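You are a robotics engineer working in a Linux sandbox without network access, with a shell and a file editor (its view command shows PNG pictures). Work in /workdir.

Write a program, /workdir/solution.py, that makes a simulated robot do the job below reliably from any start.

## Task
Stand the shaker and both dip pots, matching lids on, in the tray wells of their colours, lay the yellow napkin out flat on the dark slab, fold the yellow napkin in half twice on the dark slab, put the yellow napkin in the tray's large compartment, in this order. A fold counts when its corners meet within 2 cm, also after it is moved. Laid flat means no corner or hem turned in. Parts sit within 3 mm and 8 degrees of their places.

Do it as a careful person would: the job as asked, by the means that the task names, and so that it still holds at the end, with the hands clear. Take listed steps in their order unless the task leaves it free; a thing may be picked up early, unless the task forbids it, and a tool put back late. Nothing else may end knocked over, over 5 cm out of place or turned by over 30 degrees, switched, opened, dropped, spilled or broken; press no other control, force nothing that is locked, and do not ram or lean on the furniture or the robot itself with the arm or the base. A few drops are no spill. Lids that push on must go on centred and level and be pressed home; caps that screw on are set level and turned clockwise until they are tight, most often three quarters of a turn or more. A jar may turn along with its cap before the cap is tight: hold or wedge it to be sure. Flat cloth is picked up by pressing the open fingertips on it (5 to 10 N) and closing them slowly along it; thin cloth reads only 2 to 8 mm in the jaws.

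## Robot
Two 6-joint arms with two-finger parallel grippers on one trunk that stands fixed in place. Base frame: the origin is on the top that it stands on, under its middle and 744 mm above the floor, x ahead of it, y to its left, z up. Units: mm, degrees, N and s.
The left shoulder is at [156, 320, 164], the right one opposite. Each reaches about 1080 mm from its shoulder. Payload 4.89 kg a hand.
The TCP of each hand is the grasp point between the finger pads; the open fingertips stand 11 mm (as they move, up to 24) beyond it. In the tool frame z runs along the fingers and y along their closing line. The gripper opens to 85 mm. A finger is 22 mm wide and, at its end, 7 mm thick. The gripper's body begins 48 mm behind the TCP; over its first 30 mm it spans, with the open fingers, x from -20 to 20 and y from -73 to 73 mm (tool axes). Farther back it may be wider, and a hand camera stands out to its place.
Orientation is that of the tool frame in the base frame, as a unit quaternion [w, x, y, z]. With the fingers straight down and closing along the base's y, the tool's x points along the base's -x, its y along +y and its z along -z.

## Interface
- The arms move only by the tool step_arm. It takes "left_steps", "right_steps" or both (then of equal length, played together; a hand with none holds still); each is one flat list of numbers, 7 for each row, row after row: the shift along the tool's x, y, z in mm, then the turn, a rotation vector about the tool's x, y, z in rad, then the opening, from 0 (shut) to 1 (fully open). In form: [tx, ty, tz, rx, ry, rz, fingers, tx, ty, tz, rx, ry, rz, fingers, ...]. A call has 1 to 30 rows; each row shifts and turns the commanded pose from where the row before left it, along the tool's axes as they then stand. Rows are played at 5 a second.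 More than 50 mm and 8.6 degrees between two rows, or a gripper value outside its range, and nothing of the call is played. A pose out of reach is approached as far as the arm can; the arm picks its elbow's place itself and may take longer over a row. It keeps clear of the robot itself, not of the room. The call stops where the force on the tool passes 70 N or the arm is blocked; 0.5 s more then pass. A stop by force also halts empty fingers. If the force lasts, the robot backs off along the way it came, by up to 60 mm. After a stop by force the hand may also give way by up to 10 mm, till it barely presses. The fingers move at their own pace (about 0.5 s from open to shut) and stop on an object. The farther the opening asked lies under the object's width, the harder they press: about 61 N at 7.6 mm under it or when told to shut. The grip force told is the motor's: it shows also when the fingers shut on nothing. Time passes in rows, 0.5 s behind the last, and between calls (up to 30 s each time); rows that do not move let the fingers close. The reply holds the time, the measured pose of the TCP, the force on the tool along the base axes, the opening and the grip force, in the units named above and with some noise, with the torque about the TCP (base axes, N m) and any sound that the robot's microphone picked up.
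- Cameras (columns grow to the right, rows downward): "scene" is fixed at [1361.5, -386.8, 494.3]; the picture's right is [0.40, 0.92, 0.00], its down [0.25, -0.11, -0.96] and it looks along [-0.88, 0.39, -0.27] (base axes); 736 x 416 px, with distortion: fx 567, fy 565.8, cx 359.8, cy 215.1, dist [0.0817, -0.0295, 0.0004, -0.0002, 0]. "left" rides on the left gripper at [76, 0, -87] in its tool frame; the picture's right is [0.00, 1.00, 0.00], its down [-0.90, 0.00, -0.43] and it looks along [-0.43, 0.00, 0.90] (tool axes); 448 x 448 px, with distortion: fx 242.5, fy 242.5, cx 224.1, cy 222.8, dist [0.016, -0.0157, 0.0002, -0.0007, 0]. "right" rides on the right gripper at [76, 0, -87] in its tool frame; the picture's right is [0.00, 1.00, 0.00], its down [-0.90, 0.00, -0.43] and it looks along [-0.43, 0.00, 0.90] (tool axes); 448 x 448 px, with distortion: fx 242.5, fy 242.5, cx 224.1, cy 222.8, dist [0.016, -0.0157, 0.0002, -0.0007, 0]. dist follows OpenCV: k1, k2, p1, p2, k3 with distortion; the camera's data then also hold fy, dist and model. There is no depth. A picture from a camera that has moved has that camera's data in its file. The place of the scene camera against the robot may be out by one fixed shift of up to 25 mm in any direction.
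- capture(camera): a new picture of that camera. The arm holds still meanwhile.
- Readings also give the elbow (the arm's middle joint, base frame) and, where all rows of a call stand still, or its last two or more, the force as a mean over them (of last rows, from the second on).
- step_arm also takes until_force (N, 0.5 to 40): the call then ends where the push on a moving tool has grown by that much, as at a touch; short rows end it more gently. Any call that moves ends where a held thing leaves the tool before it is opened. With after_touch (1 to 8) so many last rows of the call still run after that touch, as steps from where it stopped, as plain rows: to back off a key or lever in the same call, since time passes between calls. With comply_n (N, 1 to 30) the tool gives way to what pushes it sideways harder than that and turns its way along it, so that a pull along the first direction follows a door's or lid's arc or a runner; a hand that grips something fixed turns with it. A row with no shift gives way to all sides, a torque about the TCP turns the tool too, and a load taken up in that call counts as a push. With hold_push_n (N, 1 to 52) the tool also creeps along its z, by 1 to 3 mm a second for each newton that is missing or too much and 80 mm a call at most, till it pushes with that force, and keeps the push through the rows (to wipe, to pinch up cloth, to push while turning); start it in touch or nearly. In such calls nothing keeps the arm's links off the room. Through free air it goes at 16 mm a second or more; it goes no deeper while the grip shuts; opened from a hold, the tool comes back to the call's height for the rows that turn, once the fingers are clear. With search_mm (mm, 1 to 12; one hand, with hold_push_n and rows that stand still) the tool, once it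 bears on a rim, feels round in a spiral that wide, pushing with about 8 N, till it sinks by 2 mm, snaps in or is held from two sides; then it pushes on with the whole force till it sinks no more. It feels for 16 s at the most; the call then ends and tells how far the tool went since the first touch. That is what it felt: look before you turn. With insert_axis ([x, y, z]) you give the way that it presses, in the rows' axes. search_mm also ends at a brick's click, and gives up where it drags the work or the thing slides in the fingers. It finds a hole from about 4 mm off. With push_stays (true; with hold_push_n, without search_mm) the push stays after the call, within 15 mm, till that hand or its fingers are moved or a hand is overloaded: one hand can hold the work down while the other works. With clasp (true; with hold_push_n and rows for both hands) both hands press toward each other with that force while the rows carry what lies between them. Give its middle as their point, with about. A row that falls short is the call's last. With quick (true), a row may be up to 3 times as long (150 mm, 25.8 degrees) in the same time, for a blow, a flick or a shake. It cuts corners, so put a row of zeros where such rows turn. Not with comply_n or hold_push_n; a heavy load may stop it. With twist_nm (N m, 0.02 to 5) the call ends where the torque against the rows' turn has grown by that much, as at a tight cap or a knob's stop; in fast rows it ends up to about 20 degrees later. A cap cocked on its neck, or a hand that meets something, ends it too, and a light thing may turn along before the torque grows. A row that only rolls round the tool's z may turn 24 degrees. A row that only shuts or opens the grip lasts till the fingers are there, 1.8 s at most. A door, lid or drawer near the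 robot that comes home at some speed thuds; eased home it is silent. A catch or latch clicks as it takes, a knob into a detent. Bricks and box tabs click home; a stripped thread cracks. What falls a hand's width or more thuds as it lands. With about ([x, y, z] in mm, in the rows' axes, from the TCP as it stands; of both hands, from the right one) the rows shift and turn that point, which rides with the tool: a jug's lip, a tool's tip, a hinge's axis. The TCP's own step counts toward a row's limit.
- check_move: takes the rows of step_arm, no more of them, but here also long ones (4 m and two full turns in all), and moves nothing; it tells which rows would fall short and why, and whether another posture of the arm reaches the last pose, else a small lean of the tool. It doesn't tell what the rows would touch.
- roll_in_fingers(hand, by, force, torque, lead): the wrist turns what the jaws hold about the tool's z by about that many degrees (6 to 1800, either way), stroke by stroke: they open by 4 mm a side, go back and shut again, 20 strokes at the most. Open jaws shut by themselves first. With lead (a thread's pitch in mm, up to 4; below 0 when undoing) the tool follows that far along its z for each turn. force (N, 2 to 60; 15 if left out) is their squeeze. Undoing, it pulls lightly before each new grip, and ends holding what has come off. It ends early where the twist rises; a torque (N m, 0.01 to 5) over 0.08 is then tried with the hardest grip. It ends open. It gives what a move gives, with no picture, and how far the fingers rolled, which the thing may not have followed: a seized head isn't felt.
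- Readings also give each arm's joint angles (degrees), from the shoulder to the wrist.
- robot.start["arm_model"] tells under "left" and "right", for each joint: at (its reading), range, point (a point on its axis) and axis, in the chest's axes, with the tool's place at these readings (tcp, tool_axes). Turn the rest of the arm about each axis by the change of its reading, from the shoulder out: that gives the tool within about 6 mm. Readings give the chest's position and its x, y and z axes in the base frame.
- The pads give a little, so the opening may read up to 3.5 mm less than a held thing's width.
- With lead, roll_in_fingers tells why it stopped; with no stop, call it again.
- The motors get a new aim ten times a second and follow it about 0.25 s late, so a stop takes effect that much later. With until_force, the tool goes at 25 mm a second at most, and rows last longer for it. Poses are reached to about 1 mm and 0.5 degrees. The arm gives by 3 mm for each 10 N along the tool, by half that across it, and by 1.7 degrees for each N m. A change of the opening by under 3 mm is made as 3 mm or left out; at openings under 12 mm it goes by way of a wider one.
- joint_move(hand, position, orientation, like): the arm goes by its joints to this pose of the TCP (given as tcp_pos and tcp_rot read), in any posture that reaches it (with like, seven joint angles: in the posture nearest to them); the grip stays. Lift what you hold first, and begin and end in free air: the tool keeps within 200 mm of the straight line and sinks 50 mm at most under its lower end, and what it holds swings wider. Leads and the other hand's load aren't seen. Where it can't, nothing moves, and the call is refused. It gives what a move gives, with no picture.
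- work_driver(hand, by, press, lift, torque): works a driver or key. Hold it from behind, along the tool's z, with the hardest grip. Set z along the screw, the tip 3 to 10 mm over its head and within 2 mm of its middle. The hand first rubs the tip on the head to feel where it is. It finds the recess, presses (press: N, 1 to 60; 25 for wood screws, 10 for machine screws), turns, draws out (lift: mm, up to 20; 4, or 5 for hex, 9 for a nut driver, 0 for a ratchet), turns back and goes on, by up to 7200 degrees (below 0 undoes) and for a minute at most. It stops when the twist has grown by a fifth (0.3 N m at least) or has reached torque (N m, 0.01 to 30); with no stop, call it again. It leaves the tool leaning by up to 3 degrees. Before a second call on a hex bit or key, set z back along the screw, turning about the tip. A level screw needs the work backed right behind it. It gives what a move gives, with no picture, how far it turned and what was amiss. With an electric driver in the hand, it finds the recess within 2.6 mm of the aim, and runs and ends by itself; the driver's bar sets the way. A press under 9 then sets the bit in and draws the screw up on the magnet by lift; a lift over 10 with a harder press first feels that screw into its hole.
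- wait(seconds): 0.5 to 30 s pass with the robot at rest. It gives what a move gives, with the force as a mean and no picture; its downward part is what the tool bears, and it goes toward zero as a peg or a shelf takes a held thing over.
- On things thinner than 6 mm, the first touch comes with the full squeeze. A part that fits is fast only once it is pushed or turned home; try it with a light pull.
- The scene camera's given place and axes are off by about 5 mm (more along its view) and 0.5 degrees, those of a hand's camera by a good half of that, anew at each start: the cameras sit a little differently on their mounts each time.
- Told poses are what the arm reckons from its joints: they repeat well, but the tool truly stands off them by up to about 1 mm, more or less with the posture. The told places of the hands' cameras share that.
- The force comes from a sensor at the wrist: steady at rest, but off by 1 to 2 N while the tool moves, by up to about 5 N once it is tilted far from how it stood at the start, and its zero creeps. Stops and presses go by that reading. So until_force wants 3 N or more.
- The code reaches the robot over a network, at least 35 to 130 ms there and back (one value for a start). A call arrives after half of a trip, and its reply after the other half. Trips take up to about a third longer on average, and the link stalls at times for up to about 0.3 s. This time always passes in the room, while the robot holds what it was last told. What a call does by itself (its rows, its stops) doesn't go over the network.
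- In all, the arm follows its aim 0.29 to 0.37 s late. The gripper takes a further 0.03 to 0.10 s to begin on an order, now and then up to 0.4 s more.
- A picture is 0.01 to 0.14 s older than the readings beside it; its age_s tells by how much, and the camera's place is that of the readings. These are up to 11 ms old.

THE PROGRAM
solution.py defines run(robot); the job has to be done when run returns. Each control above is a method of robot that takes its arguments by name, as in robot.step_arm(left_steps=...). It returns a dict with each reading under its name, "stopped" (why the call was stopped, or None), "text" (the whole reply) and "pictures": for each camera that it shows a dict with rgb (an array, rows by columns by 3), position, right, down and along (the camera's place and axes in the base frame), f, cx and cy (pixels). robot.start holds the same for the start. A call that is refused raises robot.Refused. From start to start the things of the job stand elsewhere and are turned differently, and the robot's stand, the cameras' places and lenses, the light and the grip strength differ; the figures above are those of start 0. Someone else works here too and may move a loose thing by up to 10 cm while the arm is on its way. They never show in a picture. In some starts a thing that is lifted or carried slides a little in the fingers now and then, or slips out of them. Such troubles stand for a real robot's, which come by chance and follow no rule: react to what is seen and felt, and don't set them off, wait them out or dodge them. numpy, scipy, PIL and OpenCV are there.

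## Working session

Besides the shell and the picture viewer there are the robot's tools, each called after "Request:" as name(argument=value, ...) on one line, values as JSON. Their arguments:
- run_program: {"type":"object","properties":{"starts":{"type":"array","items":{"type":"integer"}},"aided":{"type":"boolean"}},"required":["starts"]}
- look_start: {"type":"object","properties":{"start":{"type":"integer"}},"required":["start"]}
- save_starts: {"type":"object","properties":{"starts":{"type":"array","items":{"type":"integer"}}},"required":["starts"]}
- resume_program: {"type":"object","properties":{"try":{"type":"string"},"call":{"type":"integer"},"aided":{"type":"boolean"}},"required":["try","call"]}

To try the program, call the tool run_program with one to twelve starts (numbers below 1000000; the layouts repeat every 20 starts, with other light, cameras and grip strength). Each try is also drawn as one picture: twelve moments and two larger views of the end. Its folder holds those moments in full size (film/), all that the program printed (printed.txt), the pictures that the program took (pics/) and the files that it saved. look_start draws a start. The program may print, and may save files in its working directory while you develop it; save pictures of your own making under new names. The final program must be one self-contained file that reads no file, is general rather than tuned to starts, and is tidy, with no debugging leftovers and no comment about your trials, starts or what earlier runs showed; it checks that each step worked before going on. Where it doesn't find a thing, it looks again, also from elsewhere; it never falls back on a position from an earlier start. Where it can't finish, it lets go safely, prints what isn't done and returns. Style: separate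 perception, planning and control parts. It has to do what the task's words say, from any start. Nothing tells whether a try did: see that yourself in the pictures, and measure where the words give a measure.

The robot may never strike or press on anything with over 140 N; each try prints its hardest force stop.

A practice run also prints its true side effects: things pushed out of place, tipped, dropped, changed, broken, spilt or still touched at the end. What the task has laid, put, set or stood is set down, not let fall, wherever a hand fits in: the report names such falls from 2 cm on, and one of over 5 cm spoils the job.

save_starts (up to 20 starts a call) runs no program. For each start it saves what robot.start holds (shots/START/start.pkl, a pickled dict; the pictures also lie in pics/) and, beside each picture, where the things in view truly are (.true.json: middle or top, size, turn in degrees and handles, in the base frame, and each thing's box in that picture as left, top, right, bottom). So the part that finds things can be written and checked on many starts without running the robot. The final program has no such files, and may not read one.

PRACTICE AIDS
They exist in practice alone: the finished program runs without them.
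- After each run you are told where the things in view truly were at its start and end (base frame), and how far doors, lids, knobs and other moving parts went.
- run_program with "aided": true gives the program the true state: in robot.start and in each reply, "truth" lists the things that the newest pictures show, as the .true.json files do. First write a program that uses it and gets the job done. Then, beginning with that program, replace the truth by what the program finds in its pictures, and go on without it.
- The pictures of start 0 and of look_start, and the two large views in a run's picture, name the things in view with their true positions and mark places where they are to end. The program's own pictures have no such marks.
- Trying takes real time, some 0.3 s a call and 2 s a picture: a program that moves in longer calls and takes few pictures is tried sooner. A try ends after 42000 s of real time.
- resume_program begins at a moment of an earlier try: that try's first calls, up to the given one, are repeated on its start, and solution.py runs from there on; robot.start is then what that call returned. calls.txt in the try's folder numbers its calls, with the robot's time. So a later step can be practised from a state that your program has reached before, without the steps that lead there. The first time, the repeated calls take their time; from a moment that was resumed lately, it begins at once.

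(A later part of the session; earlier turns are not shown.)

View /tmp/m.png

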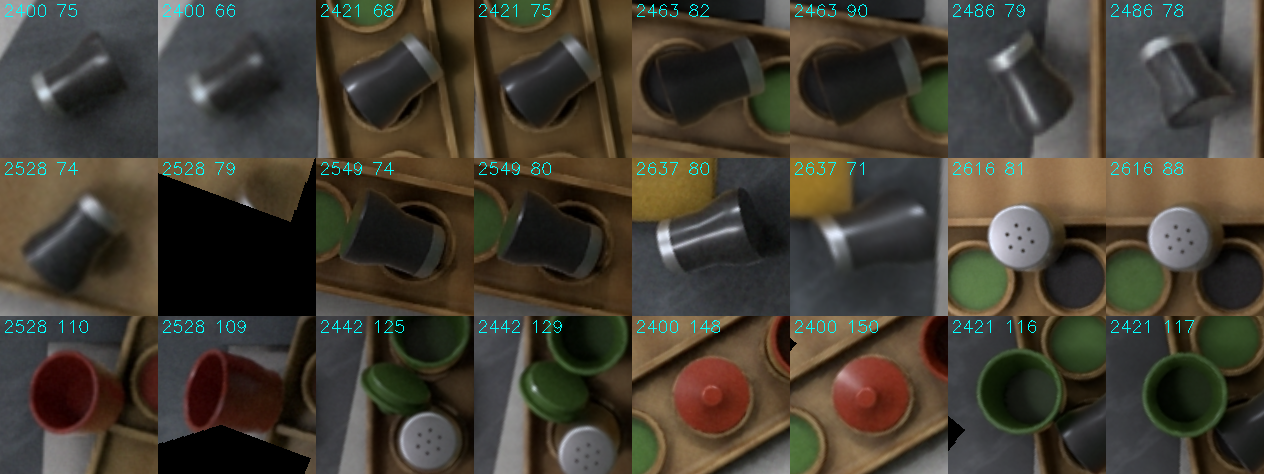

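```bash
cd /workdir && ls src dev | head -150 && wc src/*
```

```text
dev:
a.png
an10.py
an11.py
an12.py
an13.py
an14.py
an15.py
an16.py
an17.py
an2.py
an3.py
an4.py
an5.py
an6.py
an7.py
an8.py
an9.py
ana.py
b.png
base.py
cal.pk
cl.py
clog.sh
data.py
drop.py
e1.py
e10.py
e11.py
e12.py
e13.py
e2.py
e20.py
e21.py
e22.py
e3.py
e30.py
e31.py
e32.py
e33.py
e34.py
e35.py
e36.py
e37.py
e38.py
e39.py
e4.py
e40.py
e41.py
e42.py
e43.py
e44.py
e45.py
e46.py
e5.py
e6.py
e7.py
e_mock.py
ed.py
fin.sh
harness.py
hg.py
kin.py
lay.py
lids.pk
log.sh
lying.py
m0.png
m1.png
m_rigid.py
mk.sh
mock.py
mont.py
mt.sh
naps.py
naps2.py
old
outl.py
outl2.py
p1.py
pole.py
raw.py
rg.sh
st_meas.py
sum.sh
summ.py
t_cal.py
t_cal2.py
t_col.py
t_drape.py
t_edge.py
t_f2.py
t_f3.py
t_flat.py
t_knob.py
t_knob2.py
t_knob3.py
t_map.py
t_meas.py
t_meas2.py
t_mid.py
t_nap.py
t_plan.py
t_things.py
t_tray.py
t_tu2.py
t_turn.py
t_why.py
t_x.py
td.sh
undef.py
w.py
wr.py
wrists.py
x.py
y.py
z.py

src:
00_head.py
10_view.py
15_things.py
20_napkin.py
30_kin.py
40_plan.py
45_drape.py
50_control.py
52_draping.py
55_eyes.py
60_rigid.py
70_folding.py
90_run.py
   150    585   4532 src/00_head.py
   178   1076   9223 src/10_view.py
   288   1841  14651 src/15_things.py
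   125    880   7329 src/20_napkin.py
    95    842   5621 src/30_kin.py
   186   1345  11217 src/40_plan.py
   421   3065  23627 src/45_drape.py
   202   1096  10099 src/50_control.py
   129    632   6012 src/52_draping.py
   117    779   6877 src/55_eyes.py
   149    792   7318 src/60_rigid.py
   124    617   6179 src/70_folding.py
    26    104    976 src/90_run.py
  2190  13654 113661 total
```

```bash
cd /workdir && cat src/60_rigid.py src/90_run.py
```

```text
# ======================================================================================
# The job: shaker, pots and lids
# ======================================================================================

class Setting:
    """Stands the shaker and the pots in their wells and puts the lids on."""

    ORDER = (("grey", "shaker"), ("red", "pot"), ("green", "pot"), ("red", "lid"), ("green", "lid"))
    TRIES, WAYS = 5, 9
    PACE = 30

    def __init__(self, eyes):
        self.eyes, self.arms, self.planner, self.site = eyes, eyes.arms, eyes.planner, eyes.site

    def run(self):
        """Returns the things that are not in their places."""
        seated, stale = self.site.seated, True
        for key in self.ORDER:
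            for _ in range(self.TRIES):
                if key in seated or key[1] == "lid" and (key[0], "pot") not in seated:
                    break
                try:
                    if stale:
                        self.eyes.take_stock()
                    self.bring(key)
                    seated.append(key)
                    stale = False
                except Trouble as trouble:
                    print("%s %s: %s" % (*key, trouble))
                    self.arms.let_go()
                    self.planner.unreached.clear()
                    stale = True
        return [key for key in self.ORDER if key not in seated]

    def bring(self, key):
        """Takes a thing to its place by the first way that the arms can go. One that sits askew is gripped anew."""
        if key not in self.site.things:
            raise Trouble("it isn't to be seen")
        holder, askew = holder_of(self.site.tray, key), False
        for _ in range(self.WAYS):
            thing = self.site.things[key]
            plan = None if askew else self.plan(thing, holder.seat())
            try:
                if plan is None:
                    self.pass_over(thing, holder.seat())
                elif self.carry(thing, holder.seat(), *plan, holder):
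                    return
            except NoWay:
                continue
            askew = plan is not None
        raise Trouble("it doesn't come home")

    def plan(self, thing, foot):
        return self.planner.transfer(thing, foot, {hand: self.arms.joints(hand) for hand in HANDS})

    def pass_over(self, thing, goal):
        """Stands a thing on a bare part of the slab, where it can be gripped anew."""
        for view in self.eyes.look(self.site.slab.centre, 480):
            for spot in bare_spots(view, self.site):
                plan = self.plan(thing, spot)
                if plan and self.plan(thing._replace(foot=spot), goal):
                    return self.carry(thing, spot, *plan)
        raise Trouble("no arm reaches both it and its place")

    def carry(self, thing, foot, hand, way, holder=None):
        """Takes a thing to a place, or into its holder there. Returns whether it is seen and felt to sit right."""
        if holder:
            self.hover(hand, thing._replace(foot=foot), way[-1:])
            foot = self.measure([self.eyes.view(hand)], holder).seat()
        thing = self.take(hand, thing, way)
        try:
            self.arms.move(*[{hand: pose} for pose in way], step=self.PACE)
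            proud = self.put(hand, thing._replace(foot=foot), way[-1].rot, holder)
        except Trouble:
            if self.holds(hand, thing):
                self.arms.back_along(hand, way, self.PACE)
                self.put(hand, thing, way[0].rot)
            raise
        thing = self.site.things[thing.key] = thing._replace(foot=foot)
        views = self.eyes.look(thing.circle(), 250, hands=(hand, OTHER[hand]))
        thing = self.site.things[thing.key] = self.measure(views, thing)
        print("put", thing.key, hand, round(np.degrees(np.arcsin(way[0].rot[2, 0]))), round(proud, 1), round(span(thing.foot, foot), 1), thing.kind == "lid" and sits_level(*views, thing))  # DEBUG
        return span(thing.foot, foot) < (6.5 if proud < 2 else 4) and (thing.kind != "lid" or sits_level(*views, thing))

    def hover(self, hand, thing, way):
        """Brings a hand to look at a thing, from where it can come down on it and go on along a way."""
        look, *descent = grip_line(thing, way[0].rot, self.site.level)
        self.arms.travel({hand: look}, [{hand: pose} for pose in descent + way[::len(way) // 26 + 1]])

    @staticmethod
    def measure(views, thing):
        seen = first(measure_thing(view, thing) for view in views)
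        if seen is None:
            raise Trouble("the %s %s isn't where it should be" % thing.key)
        return seen

    def holds(self, hand, thing):
        return abs(self.arms.width(hand) - thing.shape.width) < 5.5

    def take(self, hand, thing, way):
        """Looks at a thing once more, grips it and lifts it. Returns it as it stood."""
        self.hover(hand, thing, way)
        thing = self.measure([self.eyes.view(hand)], thing)
        look, over, near, hold = grip_line(thing, way[0].rot, self.site.level)
        wide = min(thing.shape.width + GRIP_MARGIN, FULL_OPENING)
        self.arms.move({hand: (over, wide)}, {hand: near}, step=30)
        met = self.arms.glide({hand: hold}, step=5, until_force=6)
        if not met:
            self.arms.grip({hand: thing.shape.width - 10})
        if met or not self.holds(hand, thing):
            self.arms.grip({hand: wide})
            self.arms.move({hand: near}, {hand: over}, {hand: look})
            raise Trouble("the fingers didn't get round it")
        self.arms.move({hand: near}, step=13)
        return thing

    def put(self, hand, thing, rot, holder=None):
        """Sets the held thing down on its foot's place and lets go. Returns how much too high it came to rest."""
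        arms = self.arms
        look, over, near, hold = grip_line(thing, rot, self.site.level)
        if not self.holds(hand, thing):
            raise Trouble("it slipped out of the fingers")
        arms.move({hand: near})
        proud = self.lower(hand, hold)
        if holder and proud > 0.4 * thing.shape.height:
            raise Trouble("it has shifted in the fingers")
        if holder and proud > 2:
            proud = self.feel_in(hand, hold, proud)
        arms.grip({hand: thing.shape.width + 16})
        arms.move({hand: shifted(arms.aim[hand], 26 * UP)}, {hand: over}, *[{hand: (look, FULL_OPENING)}] * 3, step=30)
        return proud

    def feel_in(self, hand, hold, proud):
        """Tries the places round a pose for one where the thing sinks in. With none, it has only slid in the fingers."""
        for aside in (*2.4 * spokes(6)[[0, 3, 1, 4, 2, 5]] @ turn(UP, bearing(hold.rot[:, 1]) + 90).T, 0):
            now = self.lower(hand, shifted(hold, aside))
            print("nudge", round(proud, 1), round(now, 1))  # DEBUG
            if now < proud - 2:
                break
        return now

    def lower(self, hand, hold):
        """Brings a hand over a pose, and down till it bears on something. Returns how far above the pose that is."""
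        arms, raised = self.arms, shifted(self.arms.aim[hand], 2 * UP)
        arms.glide({hand: raised}, {hand: Pose(at_height(hold.pos, raised.pos[2]), hold.rot)})
        arms.touch(hand, raised.pos[2] - hold.pos[2] + 5, step=1.5)
        return arms.pose(hand).pos[2] - hold.pos[2]


# ======================================================================================
# The job
# ======================================================================================

def get_bearings(eyes):
    """Returns whether the table has been found and measured."""
    for _ in range(3):
        try:
            eyes.find_bearings()
            return True
        except Trouble as trouble:
            print("table: %s" % trouble)
            eyes.arms.let_go()
    return False


def run(robot):
    """Does the job's steps in their order, as far as they work out, and prints those that aren't done."""
    eyes = Eyes(Arms(robot, Planner(Site())))
    undone = ["shaker, pots and lids in the tray", *Folding.STEPS]
    if get_bearings(eyes):
        undone = ["%s %s in its place" % key for key in Setting(eyes).run()]
        undone += Folding.STEPS if undone else Folding(eyes).run()
    print("Not done: %s." % "; ".join(undone) if undone else "Done.")
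```

```bash
cd /workdir && cat src/00_head.py src/10_view.py src/15_things.py
```

```text
"""Set a tasting tray: shaker and lidded dip pots into their wells, then the napkin, laid flat and folded twice.

Units are mm, degrees and N; places are in the robot's base frame. The parts of this file:
geometry, perception (pictures -> places), planning (places -> poses and paths),
control (paths -> robot calls) and the job itself.
"""
import functools
import itertools
import re
from collections import namedtuple

import cv2
import numpy as np
from scipy import ndimage, optimize, sparse
from scipy.sparse import csgraph
from scipy.spatial.transform import Rotation

HANDS = ("left", "right")
OTHER = {"left": "right", "right": "left"}
UP = np.array([0.0, 0.0, 1.0])
FULL_OPENING = 85.0


class Trouble(Exception):
    """A step did not work out."""


class NoWay(Trouble):
    """An arm has no clear way to a pose."""


# ======================================================================================
# Geometry
# ======================================================================================

Pose = namedtuple("Pose", "pos rot")
Capsules = namedtuple("Capsules", "starts ends radii")


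def first(findings):
    """The first finding that isn't None, else None."""
    return next((finding for finding in findings if finding is not None), None)


def unit(v):
    v = np.asarray(v, float)
    return v / (np.linalg.norm(v, axis=-1, keepdims=True) + 1e-12)


def dot(a, b):
    return (a * b).sum(-1)


def span(a, b):
    """Level distance between two places."""
    return float(np.hypot(a[0] - b[0], a[1] - b[1]))


def at_height(xy, z):
    return np.array([xy[0], xy[1], z], float)


def heading(degrees):
    return np.array([np.cos(np.radians(degrees)), np.sin(np.radians(degrees))])


def bearing(v):
    return float(np.degrees(np.arctan2(v[1], v[0])))


def left_of(v):
    return np.array([-v[1], v[0]])


def wrap(degrees, period=360.0):
    return (degrees + period / 2) % period - period / 2


def ramp(value, low, high):
    return np.clip((value - low) / (high - low), 0, 1)


def turn(axis, degrees):
    return Rotation.from_rotvec(np.radians(degrees) * unit(axis)).as_matrix()


def angle_between(rot_a, rot_b):
    return float(np.degrees(Rotation.from_matrix(rot_a.T @ rot_b).magnitude()))


def tool_rot(yaw=0.0, tilt=0.0):
    """Fingers down, closing across the heading `yaw`; `tilt` leans the hand toward that heading."""
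    return turn(UP, yaw) @ np.diag([-1.0, 1.0, -1.0]) @ turn([0, 1, 0], tilt)


def leaned(rot, toward, degrees):
    """The orientation `rot` with the back of the hand leaned toward a level direction."""
    return turn([-toward[1], toward[0], 0.0], degrees) @ rot


def between(a, b, t):
    swing = Rotation.from_matrix(a.rot.T @ b.rot).as_rotvec()
    return Pose(a.pos + (b.pos - a.pos) * t, a.rot @ Rotation.from_rotvec(swing * t).as_matrix())


def shifted(pose, by):
    return Pose(pose.pos + np.asarray(by, float), pose.rot)


def stack(poses):
    return Pose(np.array([pose.pos for pose in poses]), np.array([pose.rot for pose in poses]))


def segment_distance(a0, a1, b0, b1):
    """Shortest distance between two line segments; works on arrays of them."""
    da, db, r = a1 - a0, b1 - b0, a0 - b0
    aa, bb, ab = dot(da, da) + 1e-9, dot(db, db) + 1e-9, dot(da, db)
    ar, br = dot(da, r), dot(db, r)
    s = np.clip((ab * br - ar * bb) / (aa * bb - ab * ab + 1e-9), 0, 1)
    t = np.clip((ab * s + br) / bb, 0, 1)
    s = np.clip((ab * t - ar) / aa, 0, 1)
    return np.linalg.norm(r + da * s[..., None] - db * t[..., None], axis=-1)


def capsules(items):
    """Capsules from a list of (end, end, radius); the ends may be arrays of places."""
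    starts, ends, radii = zip(*items)
    return Capsules(np.stack(starts, -2).astype(float), np.stack(ends, -2).astype(float), np.array(radii, float))


def part(shapes, which):
    return Capsules(shapes.starts[..., which, :], shapes.ends[..., which, :], shapes.radii[which])


def joined(*shapes):
    return Capsules(*(np.concatenate(field) for field in zip(*filter(None, shapes))))


def gap(a, b):
    """Smallest gap between two sets of capsules."""
    distances = segment_distance(a.starts[..., :, None, :], a.ends[..., :, None, :],
                                 b.starts[..., None, :, :], b.ends[..., None, :, :])
    return (distances - a.radii[:, None] - b.radii).min((-2, -1))


def tip_reach(opening):
    """How far the fingertips stand beyond the TCP at an opening."""
    return np.interp(opening, [0, 12, 30, 43.3, 55.4, 68.5, 85.3], [23.7, 23.9, 23.3, 22, 19.7, 16.3, 10.5])




# ======================================================================================
# Perception: pictures
# ======================================================================================

class Camera:
    """The geometry of a picture. `mount` corrects the camera's place (mm) and axes (degrees), along its own axes."""

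    def __init__(self, picture, mount=(0.0,) * 6):
        axes = np.stack([picture["right"], picture["down"], picture["along"]], -1).astype(float)
        self.origin = np.asarray(picture["position"], float) + axes @ mount[:3]
        self.axes = axes @ Rotation.from_rotvec(np.radians(mount[3:])).as_matrix()
        self.focal = np.array([picture["f"], picture.get("fy", picture["f"])], float)
        self.centre = np.array([picture["cx"], picture["cy"]], float)
        self.distortion = np.array(picture.get("dist", np.zeros(5)), float)

    def pixels(self, places):
        x, y, z = np.moveaxis((places - self.origin) @ self.axes, -1, 0)
        x, y = x / np.maximum(z, 1e-3), y / np.maximum(z, 1e-3)
        k1, k2, p1, p2, k3 = self.distortion
        r2 = np.minimum(x * x + y * y, 2.2)
        gain = 1 + r2 * (k1 + r2 * (k2 + r2 * k3)) + 2 * np.clip(p1 * y + p2 * x, -0.1, 0.1)
        return np.stack([x * gain + p2 * r2, y * gain + p1 * r2], -1) * self.focal + self.centre

    def on_level(self, pixels, z):
        """The places at a height that pixels look at."""
        lens = np.array([[self.focal[0], 0, self.centre[0]], [0, self.focal[1], self.centre[1]], [0, 0, 1]])
        flat = cv2.undistortPoints(np.reshape(pixels, (-1, 1, 2)).astype(float), lens, self.distortion)[:, 0]
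        rays = np.c_[flat, np.ones(len(flat))] @ self.axes.T
        return self.origin + rays * ((z - self.origin[2]) / np.minimum(rays[:, 2:], -1e-3))

    def pixel_size(self, place):
        return np.linalg.norm(place - self.origin) / self.focal[0]


class View(Camera):
    """A hand camera's picture, balanced by the colour `white`, with the open gripper and `robot_parts` blanked."""

    def __init__(self, picture, mount=(0.0,) * 6, white=1.0, robot_parts=None):
        super().__init__(picture, mount)
        self.rgb = (np.asarray(picture["rgb"]) / white).astype(np.float32)
        pixels = np.stack(np.indices(self.rgb.shape[:2])[::-1], -1)
        x, y = np.moveaxis((pixels - self.centre) / self.focal, -1, 0)
        self.rgb[y > np.interp(abs(x), [0.27, 0.3, 0.55, 0.8], [0.58, 0.1, 0.1, 0.3])] = np.nan
        if robot_parts is not None:
            coarse = pixels[2::4, 2::4]
            ends = self.on_level(coarse, 50.0)
            gaps = gap(capsules([(self.origin + 0 * ends, ends, 3)]), robot_parts).reshape(coarse.shape[:2])
            self.rgb[cv2.resize(gaps, self.rgb.shape[1::-1]) < 0] = np.nan

    def colours(self, places):
        """The colours seen at a two-dimensional array of places; NaN where they aren't shown."""
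        pixels = np.clip(self.pixels(places), -9, 9999).astype(np.float32)
        return cv2.remap(self.rgb, pixels, None, cv2.INTER_LINEAR, borderValue=(np.nan,) * 3)


def level_grid(centre, half, step, z):
    """Places on a level grid: x grows with the rows and y with the columns."""
    xs, ys = (np.arange(-reach, reach + step / 2, step) for reach in np.broadcast_to(half, 2))
    return np.stack([*np.meshgrid(centre[0] + xs, centre[1] + ys, indexing="ij"), np.full((len(xs), len(ys)), z)], -1)


def tone(colours):
    """Colours on a scale on which a step doesn't depend on the light."""
    return np.log(colours + 8.0)


def tint(colours, name):
    """How surely (0 to 1) colours are of the named kind."""
    tones = tone(colours)
    warm, gold = tones[..., 0] - tones[..., 1], tones[..., 1] - tones[..., 2]
    red = ramp(warm - np.interp(gold, (0, 0.4, 1.4), (0, 0.32, 0.62)), 0.08, 0.25)
    if name == "red":
        return red
    if name == "green":
        return ramp(-warm, 0.05, 0.15) * ramp(gold, 0.03, 0.16)
    if name == "grey":
        return ramp(np.hypot(warm, gold), 0.3, 0.15)
    return ramp(gold, 0.12, 0.25) * ramp(warm, 0.0, 0.06) * (1 - red)


def edge_points(view, places, outward, reach, brighter_outside=False):
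    """The sharpest step in colour along each line through `places`, and how strong it is."""
    pixel = view.pixel_size(places.mean(0))
    offsets = np.arange(-reach - 2 * pixel, reach + 2 * pixel, pixel / 4)
    seen = view.colours(places[:, None] + outward[:, None] * offsets[:, None]) + 8.0
    slopes = ndimage.gaussian_filter1d(seen, 3, axis=1, order=1, mode="nearest") / seen.mean(1, keepdims=True)
    steps = np.nan_to_num(slopes.mean(-1) if brighter_outside else np.linalg.norm(slopes, axis=-1))[:, 8:-8]
    best = steps.argmax(1)
    return places + outward * offsets[8 + best, None], 4 * steps.max(1) * (best > 0) * (best < steps.shape[1] - 1)


# ======================================================================================
# Perception: the slab, the table and the cameras' mounts
# ======================================================================================

class Square(namedtuple("Square", "centre yaw half")):
    """A level square."""

    def axes(self):
        return turn(UP, self.yaw)

    def beyond(self, places):
        """How far places lie outside the square; below 0 inside."""
        return abs((places[..., :2] - self.centre[:2]) @ self.axes()[:2, :2]).max(-1) - self.half

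    def outline(self, per_side):
        outward = np.repeat([at_height(heading(self.yaw + 90 * side), 0) for side in range(4)], per_side, axis=0)
        along = np.tile(np.linspace(-0.93, 0.93, per_side), 4)[:, None] * np.cross(UP, outward)
        return self.centre + self.half * (outward + along), outward


def find_slab(view):
    """The dark square on the light table, roughly; None if the view doesn't show it."""
    centres = level_grid((330, 0), (220, 320), 10, 0.0).reshape(-1, 1, 3)
    best, least = None, 0.22
    for yaw in range(-45, 45, 3):
        rim, outward = Square(np.zeros(3), yaw, 210.0).outline(10)
        steps = tone(view.colours(centres + rim + 11 * outward)) - tone(view.colours(centres + rim - 11 * outward))
        scores = np.clip(np.nan_to_num(steps[..., 0]), -0.2, 0.6).mean(1)
        if scores.max() > least:
            best, least = Square(centres[scores.argmax(), 0], yaw, 210.0), scores.max()
    return best


def calibrate(pictures, slab):
    """The slab and the hand cameras' mounts that bring its edges together in all (hand, picture) pairs."""
    def unpack(values):
        return Square(values[:3], values[3], values[4]), dict(zip(HANDS, values[5:].reshape(2, 6)))

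    def misses(values):
        slab, mounts = unpack(values)
        off_edge = [slab.beyond(Camera(picture, mounts[hand]).on_level(pixels, slab.centre[2]))
                    for (hand, picture), pixels in zip(pictures, edges) if len(pixels)]
        return np.concatenate([*off_edge, values[2:3] / 8, values[5:] / np.tile([2, 2, 6, 0.3, 0.3, 0.3], 2)])

    values = np.array([*slab.centre, slab.yaw, slab.half, *np.zeros(12)])
    for reach, slack in ((22, 3.0), (8, 1.0), (4, 0.5)):
        slab, mounts = unpack(values)
        edges = []
        for hand, picture in pictures:
            view = View(picture, mounts[hand])
            points, strengths = edge_points(view, *slab.outline(40), reach, brighter_outside=True)
            edges.append(view.pixels(points[strengths > 0.1]))
        values = optimize.least_squares(misses, values, loss="cauchy", f_scale=slack, x_scale="jac").x
    return unpack(values)


def table_white(views, slab):
    """The colour of the table beside the slab, by which a camera's pictures are balanced."""
    rim, outward = slab.outline(40)
    seen = np.vstack([view.colours((rim + 8 * outward)[None])[0][edge_points(view, rim, outward, 4, True)[1] > 0.1]
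                      for view in views])
    return np.nanmedian(seen / seen.mean(-1, keepdims=True), axis=0)


def find_brink(views, slab):
    """How far the table's front edge lies ahead of the slab's middle; None if the views don't show it."""
    rim, ahead = (side[:40] for side in slab.outline(40))
    for reach in (20, 45, 80):
        edges = [edge_points(view, rim + (7 + reach) * ahead, -ahead, reach, brighter_outside=True) for view in views]
        found = np.concatenate([(points[strengths > 0.08] - slab.centre) @ ahead[0] for points, strengths in edges])
        if len(found) > 30 and np.median(abs(found - np.median(found))) < 3:
            return float(np.median(found))
    return None


def find_wall(views, slab):
    """The table's left end, beyond which no arm may go, as (normal, distance); None if the views don't show it."""
    ahead, left = slab.axes().T[:2]
    reaches = np.arange(slab.half + 60, 1000, 3.0)
    places = slab.centre + reaches[:, None, None] * left + np.linspace(-slab.half, slab.half, 40)[:, None] * ahead
    drops = np.array([(tone(view.colours(places - 7 * left)) - tone(view.colours(places + 7 * left))).min(-1)
                      for view in views])
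    scores = np.clip(np.nan_to_num(np.fmax.reduce(drops)), 0, 0.45).mean(1)
    ends = np.flatnonzero(scores > 0.33)
    return (left, left @ slab.centre + reaches[ends[-1]] - 12) if len(ends) else None


# ======================================================================================
# Perception: the tray and the round things
# ======================================================================================

# Each round thing is known by one level circle on it: the shaker's cap, a pot's rim, a lid's edge, a well's ring.
# These are the proportions of the set; its size is measured on the tray. `seat` is the height at which
# what goes into or onto it comes to stand, `tips` and `width` tell where the fingers hold it.
Shape = namedtuple("Shape", "radius circle height girth seat tips width")
SHAPES = {
    "shaker": Shape(radius=17.4, circle=56.5, height=58.5, girth=24.5, seat=0.0, tips=46.0, width=35.0),
    "pot": Shape(radius=27.3, circle=40.5, height=41.0, girth=27.3, seat=35.5, tips=19.0, width=54.6),
    "lid": Shape(radius=27.3, circle=8.5, height=26.5, girth=27.3, seat=0.0, tips=16.0, width=15.0),
    "well": Shape(radius=29.8, circle=12.5, height=15.0, girth=29.8, seat=6.0, tips=0.0, width=0.0),
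}
WELL_COLOURS = ("red", "grey", "green")
WELL_PITCH, WELLS_TO_COMPARTMENT, COMPARTMENT_HALF = 74.5, 158.0, 110.0

Tray = namedtuple("Tray", "wells compartment scale")


class Thing(namedtuple("Thing", "colour kind foot scale")):
    """A round thing that stands on the place `foot`."""

    @property
    def key(self):
        return self.colour, self.kind

    @property
    def shape(self):
        return Shape(*(self.scale * np.array(SHAPES[self.kind])))

    def circle(self):
        return self.foot + self.shape.circle * UP

    def seat(self):
        return self.foot + self.shape.seat * UP


def spokes(count):
    return np.c_[heading(np.arange(count) * 360 / count).T, np.zeros(count)]


def roundness(colours, radii):
    """For each cell and radius (in cells): how much of a circle round it shows as an edge, and how much is in view."""
    tones = cv2.GaussianBlur(tone(colours), (3, 3), 0.7)
    dx, dy = np.gradient(tones, axis=(0, 1))
    power = (dx * dx + dy * dy).sum(-1) + 0.002
    edges = [np.nan_to_num(field.sum(-1) / power) for field in (dx * dx - dy * dy, 2 * dx * dy)]
    reach = int(max(radii)) + 3
    x, y = np.mgrid[-reach:reach + 1, -reach:reach + 1]
    doubled, found = 2 * np.arctan2(y, x), []
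    for radius in radii:
        ring = np.exp(-((np.hypot(x, y) - radius) / 0.8) ** 2)
        ring /= ring.sum()
        found.append(cv2.filter2D(edges[0], -1, ring * np.cos(doubled)) + cv2.filter2D(edges[1], -1, ring * np.sin(doubled)))
    return np.array(found), cv2.filter2D(np.isfinite(power).astype(np.float32), -1, ring)


def disc(radius):
    return np.uint8(np.hypot(*np.mgrid[-int(radius):int(radius) + 1, -int(radius):int(radius) + 1]) <= radius)


def disc_mean(values, radius):
    return cv2.filter2D(np.nan_to_num(values).astype(np.float32), -1, disc(radius) / disc(radius).sum())


def circle_scores(views, grid, radius, colour, sizes=(0.97, 1.03)):
    """How well all views agree on a circle of about this radius, filled with this colour, at each place of a grid."""
    cell = grid[1, 0, 0] - grid[0, 0, 0]
    total, weight = 0.0, 0.35
    for view in views:
        colours = view.colours(grid)
        rounds, shown = roundness(colours, radius / cell * np.array(sizes))
        filled = ramp(disc_mean(tint(colours, colour), 0.9 * radius / cell), 0.15, 0.7)
        total, weight = total + (0.15 * shown + 0.85 * rounds) * filled, weight + shown
    return (total / weight).max(0)


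def dark_body_scores(views, grid, radius):
    """How surely the slanted views show a dark body standing on each place of a grid."""
    total, weight = 0.1, 0.2
    for view in views:
        sight = view.origin - grid
        colours = view.colours(grid + 0.8 * radius * (UP + unit(sight * [1, 1, 0])))
        light = colours.mean(-1)
        trust = ramp(np.hypot(sight[..., 0], sight[..., 1]) / sight[..., 2], 0.15, 0.4) * np.isfinite(light)
        dark = ramp(light / np.nanpercentile(view.rgb, 90), 0.7, 0.45) * tint(colours, "grey")
        total, weight = total + trust * np.nan_to_num(dark), weight + trust
    return total / weight


def peaks(scores, grid, apart, count):
    """The best places of a score map with their scores, best first."""
    scores, found = scores.copy(), []
    for _ in range(count):
        cell = np.unravel_index(scores.argmax(), scores.shape)
        found.append((grid[cell], scores[cell]))
        scores[np.linalg.norm(grid - grid[cell], axis=-1) < apart] = -1
    return found


def centre_of_rings(view, centre, radius):
    """The place near a guess round which a rim looks most alike in all directions."""
    rim = (np.arange(0.8 * radius, 1.13 * radius, 0.5)[:, None, None] * spokes(60)).reshape(-1, 3)
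    for reach, step in ((4.8, 0.8), (0.8, 0.2)):
        centres = level_grid(centre, reach, step, centre[2]).reshape(-1, 3)
        tones = tone(view.colours(centres[:, None] + rim)).reshape(len(centres), -1, 60, 3)
        steps = np.nan_to_num(tones[:, 2:] - tones[:, :-2])
        steps /= np.linalg.norm(steps, axis=-1, keepdims=True) + 0.3
        centre = centres[(steps.mean(2) ** 2).sum((1, 2)).argmax()]
    return centre


def likely_things(views, grid, barred, colour, kind, scale):
    """Where on a grid a thing may stand, the likeliest place first. `barred` marks the cells where it can't."""
    shape = Thing(colour, kind, None, scale).shape
    scores = circle_scores(views, grid + shape.circle * UP, shape.radius, colour)
    if kind == "shaker":
        scores += circle_scores(views, grid + 6 * UP, shape.girth, colour)
        scores *= dark_body_scores(views, grid, shape.girth) / 2
    return [Thing(colour, kind, place, scale) for place, score in peaks(scores * ~barred, grid, 40, 3) if score > 0.25]


def measure_thing(view, thing, reach=14.0):
    """The thing as a close view from above shows it, within `reach` of where it is thought to be; None if it isn't there."""
    grid = level_grid(thing.foot, reach + 45, 1.2, thing.circle()[2])
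    near = np.linalg.norm(grid - thing.circle(), axis=-1) < reach
    (centre, score), = peaks(circle_scores([view], grid, thing.shape.radius, thing.colour, (0.96, 1.0, 1.04)) * near, grid, 1, 1)
    centre = centre_of_rings(view, centre, thing.shape.radius)
    if score < 0.42 or thing.kind not in ("shaker", kind_by_rim(view, centre, thing.shape.radius, thing.colour)):
        return None
    return thing._replace(foot=at_height(centre, thing.foot[2]))


def sits_level(view, lid):
    """Whether a lid's knob stands over its middle; the more slanted the view, the less it can tell."""
    top, sight = lid.foot + (lid.shape.height - 1) * UP, unit(view.origin - lid.foot)
    return span(centre_of_rings(view, top, lid.shape.width / 2), top) < max(1.3, 14 * span(sight, UP))


def kind_by_rim(view, centre, radius, colour):
    """A well has a wooden ring; a pot's rim has its colour and is lighter than its inside; a lid is all alike."""
    inner, rim = np.nan_to_num(view.colours(centre + radius * np.array([0.7, 0.93])[:, None, None] * spokes(36))) + 1
    if tint(rim, "wood").mean() > tint(rim, colour).mean():
        return "well"
    return "pot" if np.median(inner.max(-1) / rim.max(-1)) < 0.85 else "lid"


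def find_tray(views, grid, pattern, kinds):
    """The tray, known by the `kinds` of things on top at its outer wells and by the wooden floor beside them."""
    level = grid[0, 0, 2]
    wood = np.nan_to_num(np.fmax.reduce([tint(view.colours(grid), "wood") for view in views]))

    def places_of(colour):
        scores = [circle_scores(views, grid + (top.circle()[2] - level) * UP,
                                top.shape.radius * (0.85 if top.kind == "well" else 1.0), colour, (0.92, 1.0, 1.08))
                  for top in pile_at(pattern, colour) if top.kind in kinds]
        return peaks(np.max(scores, axis=0), grid, 30, 5)

    best, least = None, 0.3
    for (red, red_score), (green, green_score), side in itertools.product(places_of("red"), places_of("green"), (-90, 90)):
        tray = tray_from_wells(red, green, side)
        floor = np.vstack([tray.compartment._replace(half=half).outline(5)[0] for half in (40, 90)])
        cells = (floor - grid[0, 0])[:, :2] / (grid[1, 0, 0] - grid[0, 0, 0])
        score = min(red_score, green_score) * ndimage.map_coordinates(wood, cells.T, order=1).mean()
        if 0.85 < tray.scale < 1.18 and score > least:
            best, least = tray, score
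    return best


def tray_from_wells(red, green, side):
    """The tray whose outer wells stand at these places, with the compartment to one side (degrees) of their row."""
    scale, middle, yaw = span(red, green) / (2 * WELL_PITCH), (red + green) / 2, bearing(green - red) + side
    wells = {colour: Thing(colour, "well", foot, scale) for colour, foot in zip(WELL_COLOURS, (red, middle, green))}
    centre = wells["grey"].seat() + at_height(heading(yaw), 0) * WELLS_TO_COMPARTMENT * scale
    return Tray(wells, Square(centre, yaw, COMPARTMENT_HALF * scale), scale)


def in_place(tray, key):
    """A thing as it stands in its place in the tray."""
    colour, kind = key
    return Thing(colour, kind, holder_of(tray, key).seat(), tray.scale)


def holder_of(tray, key):
    """The well that a thing goes into, or the pot that a lid goes onto."""
    colour, kind = key
    return in_place(tray, (colour, "pot")) if kind == "lid" else tray.wells[colour]


def pile_at(tray, colour):
    """An outer well with all that belongs in it, from the top down."""
    return [in_place(tray, (colour, "lid")), in_place(tray, (colour, "pot")), tray.wells[colour]]


def measure_tray(view, tray):
    """The tray as a close view of its wells shows it; None if they aren't there."""
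    tops = [first(measure_thing(view, thing) for thing in pile_at(tray, colour)) for colour in ("red", "green")]
    if not all(tops):
        return None
    red, green = (at_height(top.foot, tray.wells["grey"].foot[2]) for top in tops)
    return tray_from_wells(red, green, 90 * np.sign(wrap(tray.compartment.yaw - bearing(green - red))))


class Site:
    """What is known of the table and the things on it."""

    CELL = 2.5

    def __init__(self):
        self.level = 0.0
        self.slab = None
        self.brink = None
        self.wall = None
        self.bare = None  # for each cell of the grid, how far the bare table reaches round it
        self.tray = None
        self.things = {}
        self.seated = []

    def grid(self):
        """The part of the table's level that the arms can work on."""
        return level_grid((250, 0), (430, 760), self.CELL, self.level)

    def ground(self, place):
        """The place on the table, or on the tray's floor, under a place."""
        compartment = self.tray.compartment
        return at_height(place, compartment.centre[2] if compartment.beyond(place) < 0 else self.level)

    def over_table(self, places):
        """How far places lie over the table, or beyond its front edge."""
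        beyond = (places - self.slab.centre) @ self.slab.axes()[:, 0] - self.brink if self.brink else -np.inf
        over = places[..., 2] - self.level
        return np.where(np.minimum(over, beyond) > 0, np.hypot(over, beyond), np.maximum(over, beyond))

    def over_background(self, places):
        """How far places lie from the space behind the table and to its right, where furniture may stand."""
        if self.slab is None:
            return np.maximum(places[..., 2] - 280, places[..., 0] + 130)
        ahead, left, up = np.moveaxis((places - self.slab.centre) @ self.slab.axes(), -1, 0)
        return np.maximum(up - 280, np.minimum(ahead + 2.15 * self.slab.half, left + 3.2 * self.slab.half))

    def hazard(self, places):
        """How bad it is if a thing falls onto places: not at all on the bare table, most near its edge."""
        cells = np.moveaxis(places[..., :2] - self.grid()[0, 0, :2], -1, 0) / self.CELL
        to_brink = self.brink - (places - self.slab.centre) @ self.slab.axes()[:, 0]
        return 4 * ramp(ndimage.map_coordinates(self.bare, cells, order=1), 50, 20) + 6 * ramp(to_brink, 90, 40) + 20 * (to_brink < 20)

    def on_tray(self, places):
        compartment = self.tray.compartment
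        wells = compartment._replace(centre=(compartment.centre + self.tray.wells["grey"].foot) / 2)
        return np.minimum(compartment.beyond(places), wells.beyond(places) - 10) < 14

    def tray_rims(self):
        """The tray's walls as capsules."""
        centre, half = at_height(self.tray.compartment.centre, self.level + 12), self.tray.compartment.half + 7
        to_wells = at_height(self.tray.wells["grey"].foot - centre, 0)
        across = half * np.cross(UP, unit(to_wells))
        bars = [centre - half * unit(to_wells), centre + half * unit(to_wells), centre + 1.27 * to_wells]
        return capsules([*((bar - across, bar + across, 8) for bar in bars),
                         *((bars[0] + side, bars[2] + side, 8) for side in (across, -across))])

    def obstacles(self, *apart_from):
        """The things as capsules, leaving out some of them and what these stand on."""
        things = [thing for thing in self.things.values()
                  if all(thing.key != other.key and span(thing.foot, other.foot) > 15 for other in apart_from)]
        return capsules([(thing.foot, thing.foot + (thing.shape.height - 0.7 * thing.shape.girth) * UP, thing.shape.girth)
                         for thing in things]) if things else None

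    def free_room(self, places):
        """How far places on the table lie from the robot's feet, the wells and the things."""
        discs = [(np.zeros(2), 50), *((SHOULDER * mirror, 75) for mirror in MIRROR.values()),
                 *((thing.foot, thing.shape.girth) for thing in [*self.tray.wells.values(), *self.things.values()])]
        return np.min([np.linalg.norm(places[..., :2] - centre[:2], axis=-1) - radius for centre, radius in discs], axis=0)


def bare_reach(views, grid):
    """For each cell of a grid, how far it is to the nearest thing on the table. Each view hides other parts of the table."""
    bare = np.nan_to_num(np.fmax.reduce([tint(view.colours(grid), "grey") for view in views])) > 0.5
    return (grid[1, 0, 0] - grid[0, 0, 0]) * ndimage.distance_transform_edt(ndimage.binary_closing(bare))


def bare_spots(view, site):
    """Places on the slab with nothing near them, the freest first."""
    grid = level_grid(site.slab.centre, 1.45 * site.slab.half, 4.0, site.level)
    room = np.min([bare_reach([view], grid), 25 - site.slab.beyond(grid), site.free_room(grid)], axis=0)
    return [place for place, free in peaks(room, grid, 70, 5) if free > 45]
```

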